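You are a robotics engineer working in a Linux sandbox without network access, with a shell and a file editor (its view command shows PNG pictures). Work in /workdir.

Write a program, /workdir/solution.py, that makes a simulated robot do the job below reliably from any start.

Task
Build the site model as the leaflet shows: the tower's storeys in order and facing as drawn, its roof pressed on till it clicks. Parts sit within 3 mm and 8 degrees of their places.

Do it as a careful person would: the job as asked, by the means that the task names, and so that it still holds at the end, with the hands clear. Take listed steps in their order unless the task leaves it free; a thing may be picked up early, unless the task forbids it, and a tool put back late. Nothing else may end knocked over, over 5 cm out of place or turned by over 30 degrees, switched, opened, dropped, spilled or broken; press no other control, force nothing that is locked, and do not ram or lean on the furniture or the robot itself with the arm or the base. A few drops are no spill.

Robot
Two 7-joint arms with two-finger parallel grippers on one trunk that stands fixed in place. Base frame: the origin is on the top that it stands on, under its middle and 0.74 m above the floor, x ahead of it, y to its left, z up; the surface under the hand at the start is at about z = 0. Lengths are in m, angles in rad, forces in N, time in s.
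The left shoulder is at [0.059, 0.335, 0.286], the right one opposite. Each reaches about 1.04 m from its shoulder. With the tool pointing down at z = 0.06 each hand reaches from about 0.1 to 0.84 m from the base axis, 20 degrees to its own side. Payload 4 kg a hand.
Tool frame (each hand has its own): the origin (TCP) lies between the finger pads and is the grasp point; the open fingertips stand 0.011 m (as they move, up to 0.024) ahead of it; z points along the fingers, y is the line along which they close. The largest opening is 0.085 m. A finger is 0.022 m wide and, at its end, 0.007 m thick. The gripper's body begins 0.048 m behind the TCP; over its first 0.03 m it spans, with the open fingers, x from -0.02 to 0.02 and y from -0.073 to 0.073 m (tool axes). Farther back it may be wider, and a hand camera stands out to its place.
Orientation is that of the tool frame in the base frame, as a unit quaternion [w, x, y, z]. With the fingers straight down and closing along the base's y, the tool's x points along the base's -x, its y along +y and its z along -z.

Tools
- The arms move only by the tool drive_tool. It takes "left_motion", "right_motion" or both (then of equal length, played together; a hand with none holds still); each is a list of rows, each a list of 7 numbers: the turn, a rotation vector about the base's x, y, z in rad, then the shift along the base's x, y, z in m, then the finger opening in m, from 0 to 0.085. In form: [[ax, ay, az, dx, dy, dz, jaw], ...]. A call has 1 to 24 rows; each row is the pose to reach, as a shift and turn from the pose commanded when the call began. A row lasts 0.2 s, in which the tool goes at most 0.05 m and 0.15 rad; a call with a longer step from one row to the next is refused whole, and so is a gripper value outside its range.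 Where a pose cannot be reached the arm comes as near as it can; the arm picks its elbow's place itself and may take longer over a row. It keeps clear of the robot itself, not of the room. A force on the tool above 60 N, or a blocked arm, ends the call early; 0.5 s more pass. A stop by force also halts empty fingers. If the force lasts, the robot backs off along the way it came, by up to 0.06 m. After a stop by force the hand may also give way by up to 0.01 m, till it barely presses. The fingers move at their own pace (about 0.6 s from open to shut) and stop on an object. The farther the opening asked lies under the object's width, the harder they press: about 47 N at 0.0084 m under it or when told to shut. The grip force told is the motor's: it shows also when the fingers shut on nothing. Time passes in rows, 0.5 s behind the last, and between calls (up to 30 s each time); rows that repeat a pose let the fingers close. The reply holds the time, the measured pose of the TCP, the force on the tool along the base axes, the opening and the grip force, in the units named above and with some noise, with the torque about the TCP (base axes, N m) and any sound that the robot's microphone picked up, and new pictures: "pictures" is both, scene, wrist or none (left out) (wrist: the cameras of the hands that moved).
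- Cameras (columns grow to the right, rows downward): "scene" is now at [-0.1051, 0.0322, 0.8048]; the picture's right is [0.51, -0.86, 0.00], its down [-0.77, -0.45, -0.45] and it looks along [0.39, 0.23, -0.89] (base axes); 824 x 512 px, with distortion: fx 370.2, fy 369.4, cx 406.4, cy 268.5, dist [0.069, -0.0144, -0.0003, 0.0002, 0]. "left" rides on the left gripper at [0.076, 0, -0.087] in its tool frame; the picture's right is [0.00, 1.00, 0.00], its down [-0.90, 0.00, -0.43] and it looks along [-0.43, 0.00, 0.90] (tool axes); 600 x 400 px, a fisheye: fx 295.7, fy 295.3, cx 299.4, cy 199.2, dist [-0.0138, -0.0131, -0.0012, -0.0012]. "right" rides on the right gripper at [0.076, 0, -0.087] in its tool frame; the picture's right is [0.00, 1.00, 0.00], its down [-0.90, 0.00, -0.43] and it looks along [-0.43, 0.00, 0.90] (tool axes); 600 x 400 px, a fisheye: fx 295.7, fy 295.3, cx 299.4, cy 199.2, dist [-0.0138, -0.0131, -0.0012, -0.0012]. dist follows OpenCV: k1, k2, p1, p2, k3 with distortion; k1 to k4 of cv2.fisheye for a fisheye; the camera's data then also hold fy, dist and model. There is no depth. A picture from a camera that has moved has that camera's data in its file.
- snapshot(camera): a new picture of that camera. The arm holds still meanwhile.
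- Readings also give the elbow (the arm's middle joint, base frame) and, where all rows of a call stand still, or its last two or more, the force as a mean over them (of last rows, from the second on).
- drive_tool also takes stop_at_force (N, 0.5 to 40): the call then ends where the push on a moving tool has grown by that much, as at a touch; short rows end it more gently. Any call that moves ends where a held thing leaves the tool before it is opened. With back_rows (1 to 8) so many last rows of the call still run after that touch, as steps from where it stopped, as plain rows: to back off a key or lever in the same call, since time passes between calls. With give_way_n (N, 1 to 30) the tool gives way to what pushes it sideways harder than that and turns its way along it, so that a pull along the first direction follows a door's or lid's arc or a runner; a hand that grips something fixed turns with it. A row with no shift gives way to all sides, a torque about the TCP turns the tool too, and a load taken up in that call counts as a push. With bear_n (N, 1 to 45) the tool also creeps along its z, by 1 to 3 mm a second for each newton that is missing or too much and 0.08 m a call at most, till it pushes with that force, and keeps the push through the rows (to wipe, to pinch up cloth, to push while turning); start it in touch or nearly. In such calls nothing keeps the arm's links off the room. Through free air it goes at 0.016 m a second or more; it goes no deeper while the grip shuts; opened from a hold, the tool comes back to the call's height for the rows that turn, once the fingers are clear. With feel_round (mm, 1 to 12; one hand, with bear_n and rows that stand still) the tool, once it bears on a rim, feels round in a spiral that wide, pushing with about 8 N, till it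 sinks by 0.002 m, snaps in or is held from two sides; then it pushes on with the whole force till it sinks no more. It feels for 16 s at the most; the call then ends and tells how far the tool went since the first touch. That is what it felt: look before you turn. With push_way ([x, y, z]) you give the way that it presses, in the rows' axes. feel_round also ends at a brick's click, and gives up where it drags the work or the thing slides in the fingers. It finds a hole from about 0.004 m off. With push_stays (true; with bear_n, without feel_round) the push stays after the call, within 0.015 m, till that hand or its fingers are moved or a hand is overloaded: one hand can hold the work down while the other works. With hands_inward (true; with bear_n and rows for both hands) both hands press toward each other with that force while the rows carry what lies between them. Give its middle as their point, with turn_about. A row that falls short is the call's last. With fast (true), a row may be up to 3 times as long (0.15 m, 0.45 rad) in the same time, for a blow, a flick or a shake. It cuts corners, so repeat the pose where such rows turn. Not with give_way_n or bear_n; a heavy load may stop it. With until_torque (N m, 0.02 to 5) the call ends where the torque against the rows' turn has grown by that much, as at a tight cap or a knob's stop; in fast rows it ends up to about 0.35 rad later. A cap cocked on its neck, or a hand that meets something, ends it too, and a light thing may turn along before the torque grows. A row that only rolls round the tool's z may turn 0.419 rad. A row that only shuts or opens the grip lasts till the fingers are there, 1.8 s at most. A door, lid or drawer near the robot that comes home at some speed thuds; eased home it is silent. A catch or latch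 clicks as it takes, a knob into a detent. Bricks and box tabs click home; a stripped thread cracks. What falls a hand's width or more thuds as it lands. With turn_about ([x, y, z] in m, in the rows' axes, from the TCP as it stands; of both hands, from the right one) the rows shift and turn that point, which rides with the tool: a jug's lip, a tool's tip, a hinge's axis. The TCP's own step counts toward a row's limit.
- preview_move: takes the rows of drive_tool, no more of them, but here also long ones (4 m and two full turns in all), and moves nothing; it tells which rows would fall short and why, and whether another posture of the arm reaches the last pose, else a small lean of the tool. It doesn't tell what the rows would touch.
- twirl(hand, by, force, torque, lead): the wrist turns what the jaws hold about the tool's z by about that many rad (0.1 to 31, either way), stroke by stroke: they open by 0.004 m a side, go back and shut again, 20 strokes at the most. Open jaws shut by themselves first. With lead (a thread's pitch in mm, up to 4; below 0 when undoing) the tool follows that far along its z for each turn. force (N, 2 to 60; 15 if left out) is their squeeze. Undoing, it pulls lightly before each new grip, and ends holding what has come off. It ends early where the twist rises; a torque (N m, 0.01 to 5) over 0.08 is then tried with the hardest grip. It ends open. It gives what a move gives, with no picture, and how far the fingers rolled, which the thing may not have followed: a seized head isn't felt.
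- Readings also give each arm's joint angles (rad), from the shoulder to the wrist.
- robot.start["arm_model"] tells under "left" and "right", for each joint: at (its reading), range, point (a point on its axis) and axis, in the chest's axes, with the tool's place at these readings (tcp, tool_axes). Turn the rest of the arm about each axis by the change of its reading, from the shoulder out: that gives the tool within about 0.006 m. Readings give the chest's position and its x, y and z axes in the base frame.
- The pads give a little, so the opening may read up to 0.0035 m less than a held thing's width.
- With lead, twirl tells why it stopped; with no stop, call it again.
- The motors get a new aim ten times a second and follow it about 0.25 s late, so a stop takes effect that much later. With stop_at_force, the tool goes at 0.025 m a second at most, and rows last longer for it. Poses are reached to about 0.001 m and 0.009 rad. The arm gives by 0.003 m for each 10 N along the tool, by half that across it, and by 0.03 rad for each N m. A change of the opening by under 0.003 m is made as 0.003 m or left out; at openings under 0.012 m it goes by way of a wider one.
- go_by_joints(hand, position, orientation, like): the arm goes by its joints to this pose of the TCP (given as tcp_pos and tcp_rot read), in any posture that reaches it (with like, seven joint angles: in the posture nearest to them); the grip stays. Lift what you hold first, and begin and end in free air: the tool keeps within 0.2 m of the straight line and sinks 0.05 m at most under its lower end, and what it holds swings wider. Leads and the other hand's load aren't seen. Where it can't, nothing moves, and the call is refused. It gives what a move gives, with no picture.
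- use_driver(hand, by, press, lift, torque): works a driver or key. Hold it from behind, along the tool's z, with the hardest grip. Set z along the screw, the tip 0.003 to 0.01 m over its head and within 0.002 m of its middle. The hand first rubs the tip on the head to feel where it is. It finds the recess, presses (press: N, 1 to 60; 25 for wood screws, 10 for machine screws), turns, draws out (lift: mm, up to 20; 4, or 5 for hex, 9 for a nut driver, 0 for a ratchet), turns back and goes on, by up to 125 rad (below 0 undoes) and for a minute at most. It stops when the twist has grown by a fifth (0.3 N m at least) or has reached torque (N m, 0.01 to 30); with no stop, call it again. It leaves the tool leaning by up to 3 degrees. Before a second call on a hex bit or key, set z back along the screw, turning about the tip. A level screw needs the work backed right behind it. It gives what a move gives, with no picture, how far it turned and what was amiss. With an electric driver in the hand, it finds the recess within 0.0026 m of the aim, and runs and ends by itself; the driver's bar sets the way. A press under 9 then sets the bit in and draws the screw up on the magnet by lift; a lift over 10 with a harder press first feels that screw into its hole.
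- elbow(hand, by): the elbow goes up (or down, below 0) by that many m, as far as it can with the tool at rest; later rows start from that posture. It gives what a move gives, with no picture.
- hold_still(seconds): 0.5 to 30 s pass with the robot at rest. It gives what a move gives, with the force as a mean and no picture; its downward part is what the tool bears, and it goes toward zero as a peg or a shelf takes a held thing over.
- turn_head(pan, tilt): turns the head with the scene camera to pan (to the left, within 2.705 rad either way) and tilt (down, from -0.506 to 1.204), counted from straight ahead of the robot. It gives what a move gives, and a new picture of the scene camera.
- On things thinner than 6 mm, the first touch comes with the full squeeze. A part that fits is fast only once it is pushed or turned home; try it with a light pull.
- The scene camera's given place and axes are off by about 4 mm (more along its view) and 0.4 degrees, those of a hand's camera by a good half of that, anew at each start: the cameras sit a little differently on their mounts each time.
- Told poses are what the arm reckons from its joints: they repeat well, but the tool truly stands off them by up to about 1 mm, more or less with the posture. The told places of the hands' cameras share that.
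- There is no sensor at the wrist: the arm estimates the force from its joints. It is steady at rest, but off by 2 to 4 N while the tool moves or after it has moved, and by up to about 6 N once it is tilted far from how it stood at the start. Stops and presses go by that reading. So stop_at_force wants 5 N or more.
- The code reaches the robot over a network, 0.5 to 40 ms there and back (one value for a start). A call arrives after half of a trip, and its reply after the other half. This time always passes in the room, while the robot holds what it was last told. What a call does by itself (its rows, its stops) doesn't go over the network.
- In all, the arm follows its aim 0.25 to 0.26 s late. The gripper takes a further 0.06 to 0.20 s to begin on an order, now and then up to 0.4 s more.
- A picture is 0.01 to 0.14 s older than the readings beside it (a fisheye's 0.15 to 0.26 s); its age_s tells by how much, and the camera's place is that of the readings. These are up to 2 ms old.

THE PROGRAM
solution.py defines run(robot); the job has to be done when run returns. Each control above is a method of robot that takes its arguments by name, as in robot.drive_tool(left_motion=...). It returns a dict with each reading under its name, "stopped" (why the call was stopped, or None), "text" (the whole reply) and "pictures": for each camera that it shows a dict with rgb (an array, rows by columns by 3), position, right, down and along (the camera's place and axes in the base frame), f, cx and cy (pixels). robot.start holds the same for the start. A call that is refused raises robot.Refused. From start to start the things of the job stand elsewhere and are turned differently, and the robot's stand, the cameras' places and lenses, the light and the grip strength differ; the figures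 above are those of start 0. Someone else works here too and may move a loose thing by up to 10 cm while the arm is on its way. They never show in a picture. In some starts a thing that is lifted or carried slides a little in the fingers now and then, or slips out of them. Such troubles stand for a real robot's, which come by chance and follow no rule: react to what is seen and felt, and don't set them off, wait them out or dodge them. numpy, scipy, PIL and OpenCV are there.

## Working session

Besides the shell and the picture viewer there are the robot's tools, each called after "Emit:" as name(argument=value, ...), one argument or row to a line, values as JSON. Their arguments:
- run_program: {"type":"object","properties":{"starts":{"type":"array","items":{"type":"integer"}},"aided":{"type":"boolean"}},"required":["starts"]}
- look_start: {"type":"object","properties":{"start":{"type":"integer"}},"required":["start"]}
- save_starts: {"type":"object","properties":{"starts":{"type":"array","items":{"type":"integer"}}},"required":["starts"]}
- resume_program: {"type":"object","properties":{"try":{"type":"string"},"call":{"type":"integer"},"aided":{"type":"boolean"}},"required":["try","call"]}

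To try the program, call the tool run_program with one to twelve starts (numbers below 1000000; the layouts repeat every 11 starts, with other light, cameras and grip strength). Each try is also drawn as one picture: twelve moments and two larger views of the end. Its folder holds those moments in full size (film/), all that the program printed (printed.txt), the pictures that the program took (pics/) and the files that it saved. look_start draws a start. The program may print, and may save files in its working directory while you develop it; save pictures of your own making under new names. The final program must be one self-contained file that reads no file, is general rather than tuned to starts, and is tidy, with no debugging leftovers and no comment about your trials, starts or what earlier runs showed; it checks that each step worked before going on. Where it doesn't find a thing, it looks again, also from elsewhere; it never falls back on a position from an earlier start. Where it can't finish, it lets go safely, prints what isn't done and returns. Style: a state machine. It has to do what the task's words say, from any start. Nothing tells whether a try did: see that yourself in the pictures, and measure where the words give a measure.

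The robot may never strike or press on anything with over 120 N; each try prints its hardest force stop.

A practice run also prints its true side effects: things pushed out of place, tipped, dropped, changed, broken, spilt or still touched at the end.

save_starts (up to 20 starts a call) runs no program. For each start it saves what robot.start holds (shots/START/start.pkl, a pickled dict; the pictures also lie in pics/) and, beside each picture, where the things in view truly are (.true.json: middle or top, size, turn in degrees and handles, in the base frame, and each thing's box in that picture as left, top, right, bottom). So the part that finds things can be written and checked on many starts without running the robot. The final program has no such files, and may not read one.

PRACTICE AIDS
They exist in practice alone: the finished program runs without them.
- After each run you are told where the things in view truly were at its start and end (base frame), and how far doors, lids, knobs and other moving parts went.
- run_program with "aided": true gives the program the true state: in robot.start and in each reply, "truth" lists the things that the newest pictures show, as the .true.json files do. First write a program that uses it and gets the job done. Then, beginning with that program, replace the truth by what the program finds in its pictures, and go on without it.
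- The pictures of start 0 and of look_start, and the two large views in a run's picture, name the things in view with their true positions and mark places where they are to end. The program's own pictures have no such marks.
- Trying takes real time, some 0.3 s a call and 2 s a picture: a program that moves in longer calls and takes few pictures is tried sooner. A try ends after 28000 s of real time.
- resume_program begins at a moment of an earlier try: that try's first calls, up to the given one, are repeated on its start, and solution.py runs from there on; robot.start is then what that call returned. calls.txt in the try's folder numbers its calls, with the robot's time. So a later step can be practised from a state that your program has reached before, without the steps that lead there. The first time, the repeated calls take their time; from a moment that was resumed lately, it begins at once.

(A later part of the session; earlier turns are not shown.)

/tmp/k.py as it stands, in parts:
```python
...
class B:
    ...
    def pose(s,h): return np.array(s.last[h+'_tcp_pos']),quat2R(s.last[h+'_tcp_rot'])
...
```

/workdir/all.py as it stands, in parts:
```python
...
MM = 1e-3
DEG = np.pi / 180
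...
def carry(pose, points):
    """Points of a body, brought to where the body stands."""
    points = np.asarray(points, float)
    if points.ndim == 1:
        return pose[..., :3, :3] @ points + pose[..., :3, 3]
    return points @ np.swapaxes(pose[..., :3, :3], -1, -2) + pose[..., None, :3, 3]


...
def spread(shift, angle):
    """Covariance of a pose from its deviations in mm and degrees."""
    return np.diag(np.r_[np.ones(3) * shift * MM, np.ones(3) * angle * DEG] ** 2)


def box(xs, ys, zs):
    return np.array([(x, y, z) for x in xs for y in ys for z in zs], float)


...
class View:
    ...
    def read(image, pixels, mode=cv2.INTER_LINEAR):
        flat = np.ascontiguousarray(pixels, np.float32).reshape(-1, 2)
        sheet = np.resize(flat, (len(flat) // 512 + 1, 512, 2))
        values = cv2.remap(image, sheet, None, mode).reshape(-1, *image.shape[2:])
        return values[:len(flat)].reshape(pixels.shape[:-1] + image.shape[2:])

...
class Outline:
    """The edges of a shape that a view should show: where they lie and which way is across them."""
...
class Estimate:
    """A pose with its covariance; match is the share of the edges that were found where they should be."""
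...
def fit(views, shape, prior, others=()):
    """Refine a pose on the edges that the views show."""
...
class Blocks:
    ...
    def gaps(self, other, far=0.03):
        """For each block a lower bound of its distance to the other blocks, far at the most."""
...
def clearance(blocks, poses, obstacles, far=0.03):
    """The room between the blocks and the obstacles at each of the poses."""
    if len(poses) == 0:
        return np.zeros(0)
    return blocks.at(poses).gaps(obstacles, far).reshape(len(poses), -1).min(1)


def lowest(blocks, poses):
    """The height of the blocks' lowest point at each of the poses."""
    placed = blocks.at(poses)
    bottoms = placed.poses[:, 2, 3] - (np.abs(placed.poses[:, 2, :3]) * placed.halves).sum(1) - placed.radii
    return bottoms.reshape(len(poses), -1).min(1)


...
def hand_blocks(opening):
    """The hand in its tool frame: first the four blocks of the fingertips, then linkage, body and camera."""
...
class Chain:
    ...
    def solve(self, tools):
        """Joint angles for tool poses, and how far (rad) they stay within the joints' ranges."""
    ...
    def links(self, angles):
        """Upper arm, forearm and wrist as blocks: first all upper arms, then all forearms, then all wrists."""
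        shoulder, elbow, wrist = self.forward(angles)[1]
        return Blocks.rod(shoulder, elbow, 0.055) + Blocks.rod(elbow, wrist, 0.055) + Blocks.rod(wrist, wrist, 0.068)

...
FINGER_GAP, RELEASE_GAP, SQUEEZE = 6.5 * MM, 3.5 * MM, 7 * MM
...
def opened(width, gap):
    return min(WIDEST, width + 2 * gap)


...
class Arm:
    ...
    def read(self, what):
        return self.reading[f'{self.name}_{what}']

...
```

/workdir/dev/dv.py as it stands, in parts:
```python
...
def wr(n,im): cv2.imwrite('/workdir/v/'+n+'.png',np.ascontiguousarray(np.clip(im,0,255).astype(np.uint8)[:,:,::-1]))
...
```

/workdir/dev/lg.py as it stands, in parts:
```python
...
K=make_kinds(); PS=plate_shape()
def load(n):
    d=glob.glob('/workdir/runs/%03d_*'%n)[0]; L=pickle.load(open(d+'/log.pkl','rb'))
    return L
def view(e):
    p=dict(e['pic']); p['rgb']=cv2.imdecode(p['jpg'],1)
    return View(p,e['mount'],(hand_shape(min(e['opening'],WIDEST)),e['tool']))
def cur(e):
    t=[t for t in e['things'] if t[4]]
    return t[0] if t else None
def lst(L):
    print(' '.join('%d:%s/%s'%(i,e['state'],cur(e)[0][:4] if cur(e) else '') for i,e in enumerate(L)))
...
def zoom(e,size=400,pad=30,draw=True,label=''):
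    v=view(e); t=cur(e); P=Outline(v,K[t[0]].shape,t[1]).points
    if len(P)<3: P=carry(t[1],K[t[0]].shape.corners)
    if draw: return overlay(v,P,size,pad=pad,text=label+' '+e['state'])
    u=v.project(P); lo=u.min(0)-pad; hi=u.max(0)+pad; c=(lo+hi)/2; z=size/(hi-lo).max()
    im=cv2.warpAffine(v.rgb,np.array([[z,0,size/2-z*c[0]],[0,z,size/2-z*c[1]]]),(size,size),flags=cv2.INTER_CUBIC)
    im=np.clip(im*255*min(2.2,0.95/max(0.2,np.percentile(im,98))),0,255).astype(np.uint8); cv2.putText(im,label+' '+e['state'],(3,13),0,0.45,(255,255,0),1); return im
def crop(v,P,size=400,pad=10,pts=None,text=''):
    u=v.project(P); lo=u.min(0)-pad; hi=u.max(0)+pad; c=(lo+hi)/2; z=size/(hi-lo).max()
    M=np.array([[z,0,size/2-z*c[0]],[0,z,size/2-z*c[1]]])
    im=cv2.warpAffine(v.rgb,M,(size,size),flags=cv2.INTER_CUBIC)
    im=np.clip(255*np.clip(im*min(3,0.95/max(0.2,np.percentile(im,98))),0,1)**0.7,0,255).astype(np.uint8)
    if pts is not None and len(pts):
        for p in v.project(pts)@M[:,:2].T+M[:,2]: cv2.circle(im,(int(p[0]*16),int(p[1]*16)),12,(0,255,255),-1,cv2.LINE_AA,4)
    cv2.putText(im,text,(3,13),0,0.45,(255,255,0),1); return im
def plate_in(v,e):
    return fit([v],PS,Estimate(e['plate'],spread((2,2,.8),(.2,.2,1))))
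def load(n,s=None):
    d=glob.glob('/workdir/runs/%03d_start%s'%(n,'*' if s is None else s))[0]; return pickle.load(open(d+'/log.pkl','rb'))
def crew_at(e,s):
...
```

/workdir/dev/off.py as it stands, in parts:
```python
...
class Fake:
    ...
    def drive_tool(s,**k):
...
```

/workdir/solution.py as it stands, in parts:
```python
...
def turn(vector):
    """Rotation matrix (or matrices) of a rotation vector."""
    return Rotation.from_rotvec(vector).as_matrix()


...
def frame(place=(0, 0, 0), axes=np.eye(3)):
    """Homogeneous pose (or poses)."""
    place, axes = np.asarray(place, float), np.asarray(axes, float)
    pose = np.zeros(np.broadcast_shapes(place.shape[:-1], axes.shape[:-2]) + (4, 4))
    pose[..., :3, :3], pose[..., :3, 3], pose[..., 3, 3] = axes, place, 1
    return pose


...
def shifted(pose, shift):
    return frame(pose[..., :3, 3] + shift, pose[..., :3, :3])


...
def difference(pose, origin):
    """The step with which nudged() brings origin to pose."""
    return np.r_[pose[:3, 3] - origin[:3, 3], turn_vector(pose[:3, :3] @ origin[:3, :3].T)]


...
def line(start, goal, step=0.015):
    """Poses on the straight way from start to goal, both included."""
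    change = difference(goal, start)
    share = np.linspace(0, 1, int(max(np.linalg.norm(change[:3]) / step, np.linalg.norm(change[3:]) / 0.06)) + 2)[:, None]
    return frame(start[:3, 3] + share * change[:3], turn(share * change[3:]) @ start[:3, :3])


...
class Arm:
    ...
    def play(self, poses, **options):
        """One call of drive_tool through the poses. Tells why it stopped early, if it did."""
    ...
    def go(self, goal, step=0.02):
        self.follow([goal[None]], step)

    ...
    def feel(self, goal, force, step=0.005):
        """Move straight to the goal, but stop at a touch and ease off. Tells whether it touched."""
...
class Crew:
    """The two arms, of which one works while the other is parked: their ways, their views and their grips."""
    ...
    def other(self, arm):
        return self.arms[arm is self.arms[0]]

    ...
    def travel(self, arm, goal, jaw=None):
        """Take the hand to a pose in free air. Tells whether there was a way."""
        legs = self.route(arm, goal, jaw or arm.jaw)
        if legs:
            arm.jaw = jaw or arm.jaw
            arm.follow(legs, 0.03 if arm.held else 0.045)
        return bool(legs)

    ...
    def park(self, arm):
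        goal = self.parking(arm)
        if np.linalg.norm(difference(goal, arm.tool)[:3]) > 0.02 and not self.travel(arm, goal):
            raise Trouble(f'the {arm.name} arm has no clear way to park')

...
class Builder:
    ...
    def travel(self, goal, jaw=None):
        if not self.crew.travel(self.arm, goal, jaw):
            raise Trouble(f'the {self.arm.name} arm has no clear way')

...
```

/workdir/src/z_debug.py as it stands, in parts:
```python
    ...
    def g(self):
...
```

```bash
cd /workdir && cat > /tmp/a.py <<'E'
exec(open('/workdir/dev/lg.py').read())
L=load(14,2); lst(L[-12:]); e=L[-1]; C=crew_at(e,2); S=C.site
th=[t for t in S.things if t.name=='bridge'][0]; kind=th.kind
print(th.estimate.pose.round(4), e['board'][:3,3]*1e3, e['feet']*1e3+e['board'][0,3]*1e3)
for arm in C.arms:
    room=C.room(arm,th); G,W,_=kind.grips
    for w in np.unique(W):
        for tw in kind.twins[:1]:
            T=th.estimate.pose@tw@G[W==w]; T=T[-T[:,2,2]>0.5]
            shut=hand_blocks(w); hand=shut[:1]+shut[2:3]+hand_blocks(opened(w,FINGER_GAP))
            ang,sl=arm.chain.solve(T); ok=sl>0
            if not ok.any(): print('  ',w,'no ik',sl.max()); continue
            T=T[ok]; ang=ang[ok]
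            a=arm.chain.links(ang).gaps(room.large,0.1).reshape(3,-1).min(0); b=clearance(hand,T,room.large,0.1); c=clearance(hand,T,room.small[:-2],0.1); d=clearance(hand,T,room.small[-2:],0.1)
            m=np.minimum.reduce([a/2,b/2,c,d])
            for k in np.argsort(-m)[:3]: print(arm.name,'%.3f'%w,'tilt',(T[k,:3,2]).round(2),'x',T[k,:3,0].round(1),'links %.1f large %.1f small %.1f ped %.1f slack %.2f'%(a[k]*1e3,b[k]*1e3,c[k]*1e3,d[k]*1e3,sl[ok][k]), 'low %.1f'%(lowest(hand,T[k:k+1])[0]*1e3))
E
python /tmp/a.py
```

```text
0:align/dome 1:align/dome 2:seated/dome 3:verify/dome 4:reach/brid 5:recover/brid 6:recover/brid 7:recover/brid 8:recover/brid 9:recover/brid 10:recover/brid 11:recover/brid
[[ 0.88 -0.47  0.02  0.38]
 [ 0.47  0.88  0.01 -0.39]
 [-0.02  0.    1.    0.  ]
 [ 0.    0.    0.    1.  ]] [ 272.18 -349.82    8.47] [453.18 453.18 453.18 455.18 453.18 471.18 473.18 471.18 453.18 453.18 453.18]
   0.018000000000000002 no ik -0.35
left 0.070 tilt [ 0.1  -0.24 -0.97] x [ 0.5 -0.9  0.3] links 27.7 large 20.8 small -8.4 ped 100.0 slack 0.18 low -1.4
left 0.070 tilt [ 0.1  -0.24 -0.97] x [ 0.5 -0.9  0.3] links 27.7 large 23.1 small -9.8 ped 100.0 slack 0.21 low -2.8
left 0.070 tilt [ 0.1  -0.24 -0.97] x [ 0.5 -0.9  0.3] links 27.7 large 20.2 small -9.8 ped 100.0 slack 0.18 low -2.8
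right 0.018 tilt [ 0.1   0.05 -0.99] x [0.9 0.5 0.1] links 100.0 large 41.3 small -0.4 ped 100.0 slack 0.05 low 8.1
right 0.018 tilt [ 0.1   0.05 -0.99] x [-0.9 -0.5 -0.1] links 100.0 large 41.3 small -0.4 ped 100.0 slack 0.05 low 8.1
right 0.018 tilt [ 0.1   0.05 -0.99] x [0.9 0.5 0.1] links 100.0 large 34.6 small -0.6 ped 100.0 slack 0.06 low 8.0
right 0.070 tilt [-0.02 -0.01 -1.  ] x [ 0.5 -0.9 -0. ] links 100.0 large 20.7 small -6.0 ped 100.0 slack 0.16 low 1.1
right 0.070 tilt [-0.02 -0.01 -1.  ] x [-0.5  0.9  0. ] links 100.0 large 20.7 small -6.0 ped 100.0 slack 0.16 low 1.1
right 0.070 tilt [ 0.04 -0.12 -0.99] x [-0.5  0.9 -0.1] links 100.0 large 20.7 small -7.3 ped 100.0 slack 0.06 low -0.2
```

```bash
cd /workdir && cat > /tmp/a.py <<'E'
exec(open('/workdir/dev/lg.py').read())
L=load(14,2); e=L[-1]; C=crew_at(e,2); S=C.site
th=[t for t in S.things if t.name=='bridge'][0]; kind=th.kind
print(th.estimate.pose[:3,3]*1e3, [t for t in L[20]['things'] if t[0]=='bridge'][0][1][:3,3]*1e3)
G,W,Cc=kind.grips
low=np.array([lowest(hand_blocks(w)[:4]+hand_blocks(opened(w,FINGER_GAP))[:4],g[None])[0] for g,w in zip(G,W)])
tilt=np.arccos(-G[:,2,2])/DEG
for w in np.unique(W):
    for t in np.unique(tilt.round()):
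        m=(W==w)&(tilt.round()==t)
        if m.any() and t<50: print(w,t,'best low %.1f'%(low[m].max()*1e3),m.sum())
ims=[zoom(L[i],400,label=str(i)) for i in (21,22)]
wr('a',np.hstack(ims)) if 0 else cv2.imwrite('v/a.png',np.hstack(ims)[...,::-1])
E
python /tmp/a.py
```

```text
[ 382.55 -392.77    2.32] [ 386.71 -391.64    8.6 ]
0.018000000000000002 0.0 best low 4.6 50
0.018000000000000002 8.0 best low 5.6 108
0.018000000000000002 15.0 best low 4.5 104
0.018000000000000002 22.0 best low 3.6 56
0.018000000000000002 23.0 best low 3.6 56
0.018000000000000002 30.0 best low 2.8 104
0.018000000000000002 38.0 best low -0.0 96
0.018000000000000002 45.0 best low -0.2 76
0.07 0.0 best low -0.4 10
0.07 8.0 best low -1.8 48
0.07 15.0 best low -2.9 48
0.07 22.0 best low -5.2 20
0.07 23.0 best low -5.2 20
0.07 30.0 best low -4.6 44
0.07 38.0 best low -6.4 40
0.07 45.0 best low -6.6 48
```

View /workdir/v/a.png

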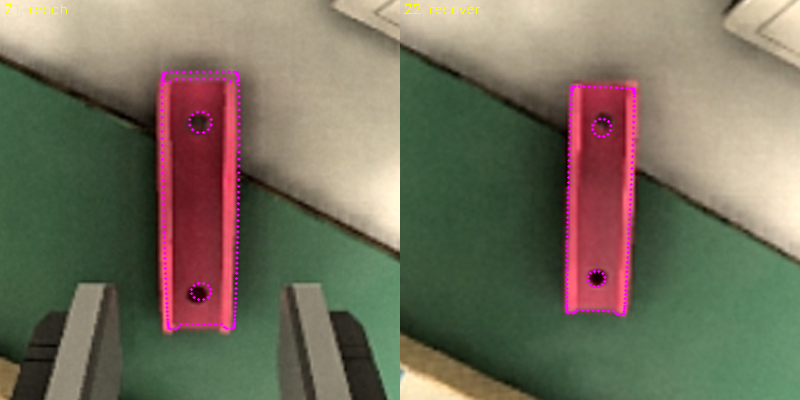

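```bash
cd /workdir && sed -n '/>>> green/,/>>> orange/p' runs/014_start1/printed.txt | grep -A16 -B9 "#46 blocked" | cut -c1-170; cat > /tmp/a.py <<'E'
exec(open('/workdir/dev/lg.py').read())
def tz(e,i,size=330):
    v=view(e); t=cur(e); sh=K['tree'].shape
    f=fit([v],sh,Estimate(t[1],spread(.8,1)))
    p=plate_in(v,e)
    P=carry(t[1],box((-13,13),(-13,13),(-8,38))*MM)
    pts=np.vstack([Outline(v,sh,f.pose).points,Outline(v,PS,p.pose,[(sh,f.pose)]).points])
    return np.vstack([crop(v,P,size,0,None,str(i)+' '+e['state']),crop(v,P,size,0,pts)])
L=load(14,1); L3=load(14,3)
cv2.imwrite('v/a.png',np.hstack([tz(L[45],45),tz(L[46],46),tz(L3[54],54),tz(L3[55],55)])[...,::-1])
E
python /tmp/a.py
```

```text
[206.3] reach (cpu 0.6) m0.85 c0.55 q [ 1.   0.7 -0.2  1.7 -0.4  0.8 -1.4]
    #42 confirm True [-0.1  -0.05  1.2  -0.07 -0.02 -0.94] m0.68 c0.48
[217.0] grip (cpu 0.2) opening 23.6 force 26
[223.6] carry_over (cpu 0.1)  q [ 1.   1.2 -0.2  0.7 -0.1  1.5 -1.1]
    #43 aligning: [ 0.72  1.52 25.5  -0.51  0.07 -0.6 ]  inhand [ 0.17 -0.02  0.44 -0.51  0.06  0.6 ] m0.53
    #44 aligning: [-0.52  0.09 11.66 -0.18 -0.48 -0.05]  inhand [ 0.3  -0.22  0.55 -0.39  0.11  0.55] m0.43
    #45 aligning: [-0.24  0.11 10.62  0.18 -0.03  0.23]  inhand [ 0.36 -0.34  0.68 -0.48  0.05  0.37] m0.44
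    #45 probe: [0.36 0.51 7.32 0.07 0.31 0.26] F [1.2, 0.7, 1.8] True
    #45 probe: [0.46 0.31 7.32 0.16 0.31 0.12] F [1.0, 0.5, 1.7] True
    #46 blocked: [0.46 0.31 7.32 0.16 0.31 0.12] F [1.0, 0.5, 1.7] seen [ 0.2  -0.04  7.95 -0.39  0.69 -0.12] m0.51/0.90
    #47 aligning: [ 0.1   0.15 12.76  0.23  0.42  0.32]  inhand [ 0.38 -0.17  0.83 -0.55 -0.09  0.13] m0.47
    #47 probe: [ 0.6   0.85  7.66 -0.09  0.09 -0.09] F [0.7, 0.5, 1.6] True
    #47 probe: [ 0.5   0.65  7.66 -0.09  0.09 -0.09] F [0.8, 0.9, 1.4] True
    #48 blocked: [ 0.5   0.65  7.66 -0.09  0.09 -0.09] F [0.8, 0.9, 1.4] seen [ 0.44  0.01  7.89 -0.59  0.46 -0.43] m0.47/0.90
      ~ the right tool went since the first touch: [-0.001, 0.0007, 0.0]
    #48 felt: [-0.3   1.45  7.36  0.29 -0.03  0.65] F [0.5, -2.5, 7.5] None
    #49 blocked: [-0.3   1.45  7.36  0.29 -0.03  0.65] F [0.5, -2.5, 7.5] seen [-0.37  0.78  7.58 -0.06 -0.21  0.39] m0.50/0.90
    #50 aligning: [-1.16  0.73  7.62 -0.05 -0.52  0.05]  inhand [ 0.29 -0.33  0.66 -0.53  0.03  0.13] m0.48
    #51 aligning: [-0.18 -0.13 10.65 -0.02  0.09 -0.11]  inhand [ 0.46 -0.13  0.6  -0.41  0.16  0.25] m0.47
    #51 probe: [ 0.22 -0.03  7.35 -0.02  0.09 -0.11] F [0.1, -0.9, -0.3] True
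    #51 probe: [ 0.42 -0.03  7.35 -0.02  0.09 -0.11] F [0.2, -0.7, -0.3] True
    #52 blocked: [ 0.42 -0.03  7.35 -0.02  0.09 -0.11] F [0.2, -0.7, -0.3] seen [ 0.39  0.33  7.78 -0.32  0.21 -0.41] m0.43/0.89
      ~ the right tool went since the first touch: [-0.0039, -0.0003, -0.0091] / stopped in row 1 (right hand): it sank and bears again, or is held from two sides; the co
    #52 felt: [-3.28  0.17 -1.45 -0.22  0.67  0.05] F [0.3, -0.6, 0.9] None
    #53 seated: [-3.28  0.17 -1.45 -0.22  0.67  0.05] F [0.3, -0.6, 0.9] seen [-3.71 -0.01 -0.94 -0.49  1.08  0.03] m0.32/0.92
    #54 in place green: True off [-0.53  0.39 -0.39 -0.16 -0.23 -0.03] m0.73 s24
```

View /workdir/v/a.png

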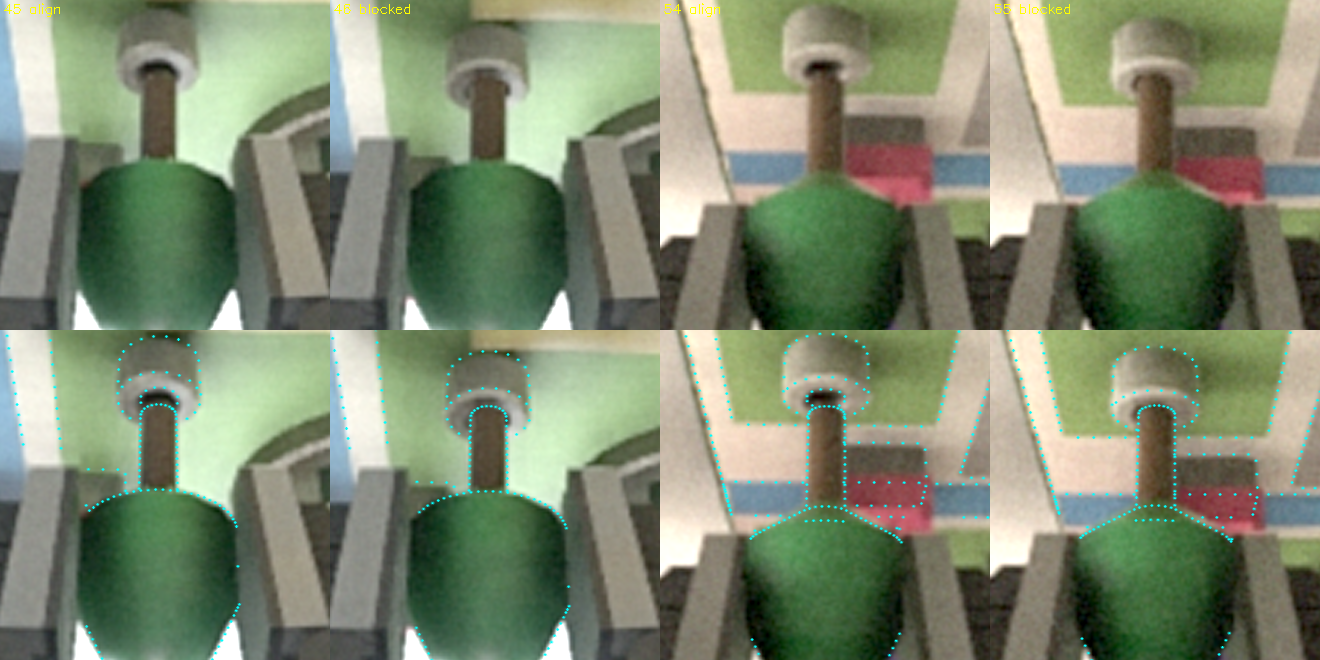

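```bash
cd /workdir && cat > dev/x_drift.py <<'E'

np.set_printoptions(precision=2, suppress=True, linewidth=220)
def run(robot):
    C = Crew(robot); L, R = C.arms
    rng = np.random.default_rng(1)
    for arm, pos, yaw, pitch in ((R, (0.28, 0.26, 0.21), 40, 20), (L, (0.30, 0.33, 0.22), 170, 10)):
        C.park(C.other(arm)); C.arm = arm
        goal = frame(pos, turn(Z * yaw * DEG) @ turn(Y * pitch * DEG) @ turn(X * np.pi))
        if arm.chain.solve(goal[None])[1][0] < 0.1: goal = goal @ frame(axes=turn(Z * np.pi))
        print(arm.name, C.travel(arm, shifted(goal, Z * 0.05), 0.03), arm.angles)
        def err(g): return difference(arm.tool, g)[:3] * 1e3
        for name in ('go', 'feel', 'feelrest', 'small', 'gain.5'):
            out = []
            for trial in range(4):
                g = shifted(goal, np.r_[rng.normal(0, 1.5, 2), 0] * MM)
                arm.go(shifted(goal, np.r_[rng.normal(0, 6, 2), 28] * MM))
                o = []
                for h in ((12, 8, 4, 0) if name != 'small' else (12, 6, 4, 2, 0)):
                    t = shifted(g, Z * h * MM)
                    if name == 'go': arm.go(t, 0.01)
                    elif name == 'gain.5':
                        if h < 12: t = shifted(t, err(t) * (0.5, 0.5, 0) * MM)
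                        arm.feel(t, 8, 0.002)
                    elif name == 'feelrest': arm.play(list(line(arm.tool, t, 0.002)[1:]) + [t] * 5, stop_at_force=8)
                    else: arm.feel(t, 8, 0.002)
                    o.append('(%4.1f %4.1f %4.1f)' % tuple(err(shifted(g, Z * h * MM))))
                print('  ', name, ' '.join(o))
E
cat src/[a-l]_*.py dev/x_drift.py > solution.py
```

```text
(no output)
```

Emit:
run_program(
  starts=[1],
  aided=true,
)

```text
start 1: the program crashed; ended at 11 s after 3 calls; force stops 0; side effects: none; picture: runs/015_start1/film.png
truly, at the start (base frame, m): orange storey block middle [0.446, 0.342, 0.019], turned 109.0 degrees; white storey block middle [0.191, 0.508, 0.018], turned -79.0 degrees; teal storey block middle [0.07, 0.437, 0.011], turned -29.0 degrees; white storey block middle [0.369, 0.511, 0.019], turned 45.0 degrees; blue storey block middle [0.273, 0.623, 0.019], turned 136.0 degrees; market hall middle [0.471, 0.235, 0.023], turned -12.0 degrees; planetarium dome middle [0.42, -0.044, 0.026], turned -154.0 degrees; foot bridge middle [0.457, 0.11, 0.015], turned -37.0 degrees; model tree middle [0.236, 0.034, 0.032], turned -139.0 degrees; model tree middle [0.115, 0.259, 0.024], turned 105.0 degrees; model tree middle [0.153, 0.178, 0.024], turned 4.0 degrees; tower roof middle [0.436, 0.639, 0.023], turned 133.0 degrees; site model leaflet middle [0.622, 0.075, 0.133], turned -90.0 degrees; control board leaflet middle [0.622, 0.525, 0.133], turned -90.0 degrees; site plate middle [0.286, 0.3, 0.077], turned -90.0 degrees; model kit board middle [0.323, 0.3, 0.009], turned -90.0 degrees
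truly, at the end (base frame, m): orange storey block middle [0.446, 0.342, 0.019], turned 109.0 degrees; white storey block middle [0.191, 0.508, 0.018], turned -79.0 degrees; teal storey block middle [0.07, 0.437, 0.011], turned -29.0 degrees; white storey block middle [0.369, 0.511, 0.019], turned 45.0 degrees; blue storey block middle [0.273, 0.623, 0.019], turned 136.0 degrees; market hall middle [0.471, 0.235, 0.023], turned -12.0 degrees; planetarium dome middle [0.42, -0.044, 0.026], turned -154.0 degrees; foot bridge middle [0.457, 0.11, 0.015], turned -37.0 degrees; model tree middle [0.236, 0.034, 0.032], turned -139.0 degrees; model tree middle [0.115, 0.259, 0.024], turned 105.0 degrees; model tree middle [0.153, 0.178, 0.024], turned 4.0 degrees; tower roof middle [0.436, 0.639, 0.023], turned 133.0 degrees; site plate middle [0.286, 0.3, 0.077], turned -90.0 degrees; model kit board middle [0.323, 0.3, 0.009], turned -90.0 degrees; site model leaflet middle [0.622, 0.075, 0.133], turned -90.0 degrees
right False [ 0.87  0.44  0.    1.35 -0.    1.35  2.28]
Traceback (most recent call last):
  File "solution.py", line 1637, in run
    arm.go(shifted(goal, np.r_[rng.normal(0, 6, 2), 28] * MM))
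    ~~~~~~^^^^^^^^^^^^^^^^^^^^^^^^^^^^^^^^^^^^^^^^^^^^^^^^^^^^
  File "solution.py", line 1237, in go
    self.follow([goal[None]], step)
    ~~~~~~~~~~~^^^^^^^^^^^^^^^^^^^^
  File "solution.py", line 1234, in follow
    raise Trouble(f'the {self.name} arm did not get through ({stopped or "it fell short"})')
<run_path>.Trouble: the right arm did not get through (it fell short)
```

```bash
cd /workdir && head -22 runs/015_start1/printed.txt
```

```text
right False [ 0.87  0.44  0.    1.35 -0.    1.35  2.28]
Traceback (most recent call last):
  File "solution.py", line 1637, in run
    arm.go(shifted(goal, np.r_[rng.normal(0, 6, 2), 28] * MM))
    ~~~~~~^^^^^^^^^^^^^^^^^^^^^^^^^^^^^^^^^^^^^^^^^^^^^^^^^^^^
  File "solution.py", line 1237, in go
    self.follow([goal[None]], step)
    ~~~~~~~~~~~^^^^^^^^^^^^^^^^^^^^
  File "solution.py", line 1234, in follow
    raise Trouble(f'the {self.name} arm did not get through ({stopped or "it fell short"})')
<run_path>.Trouble: the right arm did not get through (it fell short)
```

```bash
cd /workdir && python - <<'E'
s=open('dev/x_drift.py').read()
s=s.replace("((R, (0.28, 0.26, 0.21), 40, 20), (L, (0.30, 0.33, 0.22), 170, 10))","((R, (0.27, 0.22, 0.13), 0, 0), (L, (0.33, 0.2, 0.13), 0, 0))")
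s=s.replace("""        goal = frame(pos, turn(Z * yaw * DEG) @ turn(Y * pitch * DEG) @ turn(X * np.pi))
        if arm.chain.solve(goal[None])[1][0] < 0.1: goal = goal @ frame(axes=turn(Z * np.pi))
""","""        y, p, _ = box(np.arange(0, 360, 15), (-20, -10, 10, 20), (0,)).T * DEG
        G = frame(pos, turn(y[:, None] * Z) @ turn(p[:, None] * Y) @ turn(X * np.pi))
        ok = np.minimum(arm.chain.solve(shifted(G, Z * 0.05))[1], arm.chain.solve(G)[1]); ok[np.abs(G[:, 1, 0]) < 0.8] = -1
        goal = G[np.argmax(ok)]; print(ok.max())
""")
open('dev/x_drift.py','w').write(s)
E
cat src/[a-l]_*.py dev/x_drift.py > solution.py
```

```text
(no output)
```

Emit:
run_program(
  starts=[1],
  aided=true,
)

```text
start 1: the program crashed; ended at 160 s after 107 calls; force stops 0; side effects: none; picture: runs/016_start1/film.png
truly, at the start (base frame, m): orange storey block middle [0.446, 0.342, 0.019], turned 109.0 degrees; white storey block middle [0.191, 0.508, 0.018], turned -79.0 degrees; teal storey block middle [0.07, 0.437, 0.011], turned -29.0 degrees; white storey block middle [0.369, 0.511, 0.019], turned 45.0 degrees; blue storey block middle [0.273, 0.623, 0.019], turned 136.0 degrees; market hall middle [0.471, 0.235, 0.023], turned -12.0 degrees; planetarium dome middle [0.42, -0.044, 0.026], turned -154.0 degrees; foot bridge middle [0.457, 0.11, 0.015], turned -37.0 degrees; model tree middle [0.236, 0.034, 0.032], turned -139.0 degrees; model tree middle [0.115, 0.259, 0.024], turned 105.0 degrees; model tree middle [0.153, 0.178, 0.024], turned 4.0 degrees; tower roof middle [0.436, 0.639, 0.023], turned 133.0 degrees; site model leaflet middle [0.622, 0.075, 0.133], turned -90.0 degrees; control board leaflet middle [0.622, 0.525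, 0.133], turned -90.0 degrees; site plate middle [0.286, 0.3, 0.077], turned -90.0 degrees; model kit board middle [0.323, 0.3, 0.009], turned -90.0 degrees
truly, at the end (base frame, m): orange storey block middle [0.446, 0.342, 0.019], turned 109.0 degrees; white storey block middle [0.191, 0.508, 0.018], turned -79.0 degrees; teal storey block middle [0.07, 0.437, 0.011], turned -29.0 degrees; white storey block middle [0.369, 0.511, 0.019], turned 45.0 degrees; blue storey block middle [0.273, 0.623, 0.019], turned 136.0 degrees; market hall middle [0.471, 0.235, 0.023], turned -12.0 degrees; planetarium dome middle [0.42, -0.044, 0.026], turned -154.0 degrees; foot bridge middle [0.457, 0.11, 0.015], turned -37.0 degrees; model tree middle [0.236, 0.034, 0.032], turned -139.0 degrees; model tree middle [0.115, 0.259, 0.024], turned 105.0 degrees; model tree middle [0.153, 0.178, 0.024], turned 4.0 degrees; tower roof middle [0.436, 0.639, 0.023], turned 133.0 degrees; site plate middle [0.286, 0.3, 0.077], turned -90.0 degrees; model kit board middle [0.323, 0.3, 0.009], turned -90.0 degrees; site model leaflet middle [0.622, 0.075, 0.133], turned -90.0 degrees
0.7943016665180412
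right True [ 1.17  0.69  0.08  1.29 -0.23  1.07  1.08]
   go (-0.1 -0.2  0.3) (-0.4  0.6  0.4) ( 0.9 -0.1 -0.1) (-1.1 -0.4 -0.1)
   go ( 0.6  0.2  0.3) (-0.1  0.0  0.0) (-0.1  0.1 -0.2) (-0.1  0.3 -0.1)
   go ( 0.8 -0.1 -0.4) (-0.9  0.1  0.2) ( 0.8  0.4  0.2) (-0.3 -0.5 -0.2)
   go ( 0.0  0.1  0.2) (-0.3  0.0 -0.2) (-0.2  0.2 -0.4) ( 0.7 -0.3  0.2)
   feel (-0.6  0.3 -0.2) ( 0.5 -0.1 -0.2) ( 0.3  0.2  0.6) (-0.1 -0.1 -0.5)
   feel ( 0.3 -0.2 -0.0) (-0.3 -0.7  0.2) ( 0.3  0.3 -0.6) ( 0.1  0.2  0.7)
   feel ( 0.5  0.0 -0.0) (-0.0 -0.3  0.0) (-0.2  0.0  0.1) (-0.1 -0.3 -0.3)
   feel ( 0.2  0.1 -0.3) (-0.4 -0.1  0.2) (-0.0 -0.0  0.3) (-0.1 -0.0 -0.7)
   feelrest ( 0.8  0.2 -0.0) (-0.0  0.0  0.0) (-0.6 -0.3  0.3) (-0.2 -0.2 -0.3)
   feelrest ( 0.2 -0.2 -1.0) ( 0.3 -0.1  0.7) (-0.3  0.4 -0.8) (-0.1 -0.2  0.7)
   feelrest (-0.6  0.7 -0.2) ( 0.9 -0.3  0.3) (-0.1  0.7  0.1) (-0.5 -0.5  0.1)
   feelrest (-0.3  0.1 -0.5) ( 0.1 -0.0  0.2) ( 0.0 -0.3  0.2) ( 0.5  0.2 -0.6)
   small ( 0.0 -0.2 -1.4) (-0.2  0.3  0.8) ( 0.3  0.3  0.5) (-0.2 -0.2 -0.5) ( 0.4 -0.2  0.2)
   small ( 0.8 -0.5  0.1) (-0.8  0.3  0.4) ( 0.2 -0.2  0.0) (-0.1 -0.2 -0.4) ( 0.6 -0.0  0.6)
   small (-0.1  0.0 -0.9) ( 0.3 -0.8  0.7) ( 0.3  0.6 -0.4) ( 0.2 -0.1  0.3) (-0.4 -0.1 -0.1)
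   small (-0.6 -0.0  0.6) ( 0.8  0.4 -1.0) (-0.1 -0.2  1.2) (-0.8 -0.1 -0.8) ( 0.6 -0.1  0.4)
   gain.5 (-0.1  0.3  0.3) (-0.1 -0.5 -0.3) (-0.2  0.2  0.1) (-0.3  0.2  0.5)
   gain.5 (-0.5  0.6 -0.2) ( 0.5  0.2  0.3) (-0.4 -0.5 -0.8) (-0.1 -0.4  1.0)
   gain.5 (-0.5 -0.2 -0.9) (-0.2  0.2 -0.1) ( 0.1 -0.4  0.5) ( 0.4 -0.1  0.1)
   gain.5 (-1.0 -0.1 -0.5) (-0.1 -0.3  0.3) (-0.1  0.0 -0.4) ( 0.2  0.1  0.5)
Traceback (most recent call last):
  File "solution.py", line 1628, in run
    C.park(C.other(arm)); C.arm = arm
    ~~~~~~^^^^^^^^^^^^^^
  File "solution.py", line 1503, in park
    raise Trouble(f'the {arm.name} arm has no clear way to park')
<run_path>.Trouble: the right arm has no clear way to park
```

```bash
cd /workdir && head -22 runs/016_start1/printed.txt
```

```text
0.7943016665180412
right True [ 1.17  0.69  0.08  1.29 -0.23  1.07  1.08]
   go (-0.1 -0.2  0.3) (-0.4  0.6  0.4) ( 0.9 -0.1 -0.1) (-1.1 -0.4 -0.1)
   go ( 0.6  0.2  0.3) (-0.1  0.0  0.0) (-0.1  0.1 -0.2) (-0.1  0.3 -0.1)
   go ( 0.8 -0.1 -0.4) (-0.9  0.1  0.2) ( 0.8  0.4  0.2) (-0.3 -0.5 -0.2)
   go ( 0.0  0.1  0.2) (-0.3  0.0 -0.2) (-0.2  0.2 -0.4) ( 0.7 -0.3  0.2)
   feel (-0.6  0.3 -0.2) ( 0.5 -0.1 -0.2) ( 0.3  0.2  0.6) (-0.1 -0.1 -0.5)
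   feel ( 0.3 -0.2 -0.0) (-0.3 -0.7  0.2) ( 0.3  0.3 -0.6) ( 0.1  0.2  0.7)
   feel ( 0.5  0.0 -0.0) (-0.0 -0.3  0.0) (-0.2  0.0  0.1) (-0.1 -0.3 -0.3)
   feel ( 0.2  0.1 -0.3) (-0.4 -0.1  0.2) (-0.0 -0.0  0.3) (-0.1 -0.0 -0.7)
   feelrest ( 0.8  0.2 -0.0) (-0.0  0.0  0.0) (-0.6 -0.3  0.3) (-0.2 -0.2 -0.3)
   feelrest ( 0.2 -0.2 -1.0) ( 0.3 -0.1  0.7) (-0.3  0.4 -0.8) (-0.1 -0.2  0.7)
   feelrest (-0.6  0.7 -0.2) ( 0.9 -0.3  0.3) (-0.1  0.7  0.1) (-0.5 -0.5  0.1)
   feelrest (-0.3  0.1 -0.5) ( 0.1 -0.0  0.2) ( 0.0 -0.3  0.2) ( 0.5  0.2 -0.6)
   small ( 0.0 -0.2 -1.4) (-0.2  0.3  0.8) ( 0.3  0.3  0.5) (-0.2 -0.2 -0.5) ( 0.4 -0.2  0.2)
   small ( 0.8 -0.5  0.1) (-0.8  0.3  0.4) ( 0.2 -0.2  0.0) (-0.1 -0.2 -0.4) ( 0.6 -0.0  0.6)
   small (-0.1  0.0 -0.9) ( 0.3 -0.8  0.7) ( 0.3  0.6 -0.4) ( 0.2 -0.1  0.3) (-0.4 -0.1 -0.1)
   small (-0.6 -0.0  0.6) ( 0.8  0.4 -1.0) (-0.1 -0.2  1.2) (-0.8 -0.1 -0.8) ( 0.6 -0.1  0.4)
   gain.5 (-0.1  0.3  0.3) (-0.1 -0.5 -0.3) (-0.2  0.2  0.1) (-0.3  0.2  0.5)
   gain.5 (-0.5  0.6 -0.2) ( 0.5  0.2  0.3) (-0.4 -0.5 -0.8) (-0.1 -0.4  1.0)
   gain.5 (-0.5 -0.2 -0.9) (-0.2  0.2 -0.1) ( 0.1 -0.4  0.5) ( 0.4 -0.1  0.1)
   gain.5 (-1.0 -0.1 -0.5) (-0.1 -0.3  0.3) (-0.1  0.0 -0.4) ( 0.2  0.1  0.5)
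```

```bash
cd /workdir && python - <<'E'
s=open('dev/x_drift.py').read()
s=s[:s.index("        def err(g)")].replace(", (L, (0.33, 0.2, 0.13), 0, 0))",",)")+'''        arm.go(shifted(goal, Z * 0.03))
        cmd = [arm.tool]
        def step(d, n=1, rest=0, **o):
            rows = [[0, 0, 0, *(np.array(d) * MM * (k + 1) / n), 0.03] for k in range(n)]
            arm.reading = robot.drive_tool(right_motion=rows + rows[-1:] * rest, **o)
            cmd[0] = shifted(cmd[0], np.array(d) * MM)
            return '(%4.1f %4.1f %4.1f)' % tuple(difference(arm.tool, cmd[0])[:3] * 1e3)
        print('zero ', *[step((0, 0, 0)) for _ in range(8)])
        for _ in range(2):
            print('-.5  ', *[step((0, 0, -.5)) for _ in range(10)])
            print('+.5  ', *[step((0, 0, .5)) for _ in range(10)])
        for _ in range(2):
            print('-3   ', *[step((0, 0, -3), 2) for _ in range(8)])
            print('+3   ', *[step((0, 0, 3), 2) for _ in range(8)])
        print('x.3  ', *[step((0.3, 0, 0)) for _ in range(10)])
        print('y.3  ', *[step((0, 0.3, 0)) for _ in range(10)])
        print('updn ', *[step((0, 0, 4 * (-1) ** k), 2) for k in range(10)])
        o = []
        for _ in range(8):
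            arm.reading = robot.hold_still(seconds=1); o.append('(%4.1f %4.1f %4.1f)' % tuple(difference(arm.tool, cmd[0])[:3] * 1e3))
        print('hold ', *o)
'''
open('dev/x_drift2.py','w').write(s)
E
cat src/[a-l]_*.py dev/x_drift2.py > solution.py
```

```text
(no output)
```

Emit:
run_program(
  starts=[1],
)

```text
start 1: the program ran to its end; ended at 111 s after 122 calls; force stops 0; side effects: none; picture: runs/017_start1/film.png
truly, at the start (base frame, m): orange storey block middle [0.446, 0.342, 0.019], turned 109.0 degrees; white storey block middle [0.191, 0.508, 0.018], turned -79.0 degrees; teal storey block middle [0.07, 0.437, 0.011], turned -29.0 degrees; white storey block middle [0.369, 0.511, 0.019], turned 45.0 degrees; blue storey block middle [0.273, 0.623, 0.019], turned 136.0 degrees; market hall middle [0.471, 0.235, 0.023], turned -12.0 degrees; planetarium dome middle [0.42, -0.044, 0.026], turned -154.0 degrees; foot bridge middle [0.457, 0.11, 0.015], turned -37.0 degrees; model tree middle [0.236, 0.034, 0.032], turned -139.0 degrees; model tree middle [0.115, 0.259, 0.024], turned 105.0 degrees; model tree middle [0.153, 0.178, 0.024], turned 4.0 degrees; tower roof middle [0.436, 0.639, 0.023], turned 133.0 degrees; site model leaflet middle [0.622, 0.075, 0.133], turned -90.0 degrees; control board leaflet middle [0.622, 0.525, 0.133], turned -90.0 degrees; site plate middle [0.286, 0.3, 0.077], turned -90.0 degrees; model kit board middle [0.323, 0.3, 0.009], turned -90.0 degrees
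truly, at the end (base frame, m): orange storey block middle [0.446, 0.342, 0.019], turned 109.0 degrees; white storey block middle [0.191, 0.508, 0.018], turned -79.0 degrees; teal storey block middle [0.07, 0.437, 0.011], turned -29.0 degrees; white storey block middle [0.369, 0.511, 0.019], turned 45.0 degrees; blue storey block middle [0.273, 0.623, 0.019], turned 136.0 degrees; market hall middle [0.471, 0.235, 0.023], turned -12.0 degrees; planetarium dome middle [0.42, -0.044, 0.026], turned -154.0 degrees; foot bridge middle [0.457, 0.11, 0.015], turned -37.0 degrees; model tree middle [0.236, 0.034, 0.032], turned -139.0 degrees; model tree middle [0.115, 0.259, 0.024], turned 105.0 degrees; model tree middle [0.153, 0.178, 0.024], turned 4.0 degrees; tower roof middle [0.436, 0.639, 0.023], turned 133.0 degrees; site plate middle [0.286, 0.3, 0.077], turned -90.0 degrees; model kit board middle [0.323, 0.3, 0.009], turned -90.0 degrees; site model leaflet middle [0.622, 0.075, 0.133], turned -90.0 degrees
0.7943016665180412
right True [ 1.17  0.69  0.08  1.3  -0.23  1.07  1.08]
zero  ( 0.0 -0.1 -0.1) ( 0.0 -0.1  0.0) ( 0.0 -0.1  0.0) ( 0.0 -0.1  0.0) ( 0.0 -0.1  0.0) ( 0.0 -0.1  0.0) ( 0.0 -0.1  0.0) ( 0.0 -0.1  0.0)
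-.5   ( 0.0 -0.1  0.5) (-0.1 -0.2  0.1) (-0.1 -0.2  0.7) (-0.4 -0.1  0.1) (-0.3 -0.1  0.8) (-0.2  0.1  0.0) (-0.1  0.1  0.7) (-0.2  0.0  0.0) (-0.2  0.1  0.6) (-0.3 -0.2  0.0)
+.5   (-0.3 -0.1 -0.4) (-0.2  0.1  0.3) (-0.3  0.1 -0.4) (-0.5  0.1  0.3) (-0.5  0.1 -0.3) (-0.3  0.2  0.1) (-0.3  0.2 -0.5) (-0.2  0.0  0.1) (-0.2  0.0 -0.5) (-0.2  0.1  0.0)
-.5   (-0.2  0.1  0.5) (-0.4  0.2  0.1) (-0.4  0.2  0.7) ( 0.4 -0.7  0.0) ( 0.3 -0.7  0.5) ( 0.0 -0.6 -0.1) ( 0.0 -0.6  0.5) ( 0.4 -0.7 -0.1) ( 0.4 -0.7  0.4) ( 0.2 -0.7 -0.1)
+.5   ( 0.2 -0.7  0.2) ( 0.3 -0.7 -0.3) ( 0.0 -0.8  0.4) ( 0.1 -0.8 -0.1) ( 0.3 -0.7  0.4) ( 0.3 -0.7 -0.1) ( 0.1 -0.6  0.3) ( 0.0 -0.7 -0.3) ( 0.1 -0.5  0.4) ( 0.0 -0.6 -0.2)
-3    ( 0.2 -0.8  0.1) ( 0.1 -0.4  0.2) ( 0.2 -0.6 -0.3) (-0.3  0.0  0.2) (-0.4  0.1 -0.2) (-0.3 -0.2  0.4) (-0.4  0.0  0.3) (-0.1  0.2  0.5)
+3    (-0.3 -0.2 -0.3) (-0.6 -0.5  0.5) (-0.2 -0.1 -0.2) ( 0.0  0.0  0.5) (-0.1 -0.3 -0.2) (-0.1 -0.1  0.1) (-0.1 -0.4 -0.4) (-0.3 -0.2  0.3)
-3    (-0.1 -0.4 -0.6) (-0.1 -0.3 -0.2) (-0.1 -0.3 -0.2) (-0.2 -0.4 -0.3) (-0.1 -0.4  0.4) (-0.5 -0.2 -0.2) ( 0.0  0.0  0.3) (-0.1  0.0 -0.2)
+3    ( 0.0 -0.3 -0.5) (-0.3 -0.6  0.1) (-0.1 -0.4  0.2) ( 0.0 -0.3  0.0) (-0.1 -0.1  0.4) (-0.1 -0.3  0.1) (-0.3 -0.4  0.4) (-0.3 -0.2 -0.1)
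x.3   (-0.5 -0.1 -0.2) (-0.9 -0.1 -0.2) ( 0.5 -0.3 -0.2) ( 0.1 -0.3 -0.2) (-0.1 -0.3 -0.1) (-0.4 -0.3 -0.2) (-0.1  0.3 -0.3) (-0.5  0.3 -0.3) ( 0.2 -0.7  0.0) (-0.1 -0.6  0.0)
y.3   (-0.1 -0.9 -0.1) ( 0.3 -0.8 -0.3) (-0.0 -1.0  0.1) ( 0.1  0.2  0.0) ( 0.2 -0.1  0.0) ( 0.2 -0.4  0.1) ( 0.2 -0.7  0.1) (-0.5 -0.1  0.1) (-0.4 -0.6 -0.1) ( 0.4 -0.1  0.0)
updn  ( 0.1 -0.1  0.6) (-0.0 -0.4 -0.1) (-0.0 -0.3  0.2) ( 0.2  0.0  0.0) (-0.3 -0.5  0.5) ( 0.1 -0.3  0.0) (-0.3 -0.5  0.6) ( 0.1 -0.5  0.4) (-0.1  0.0  0.7) ( 0.2 -0.2  0.5)
hold  ( 0.1 -0.2  0.4) ( 0.1 -0.2  0.3) ( 0.1 -0.2  0.3) ( 0.1 -0.2  0.3) ( 0.1 -0.2  0.3) ( 0.1 -0.2  0.3) ( 0.1 -0.2  0.3) ( 0.1 -0.2  0.3)
```

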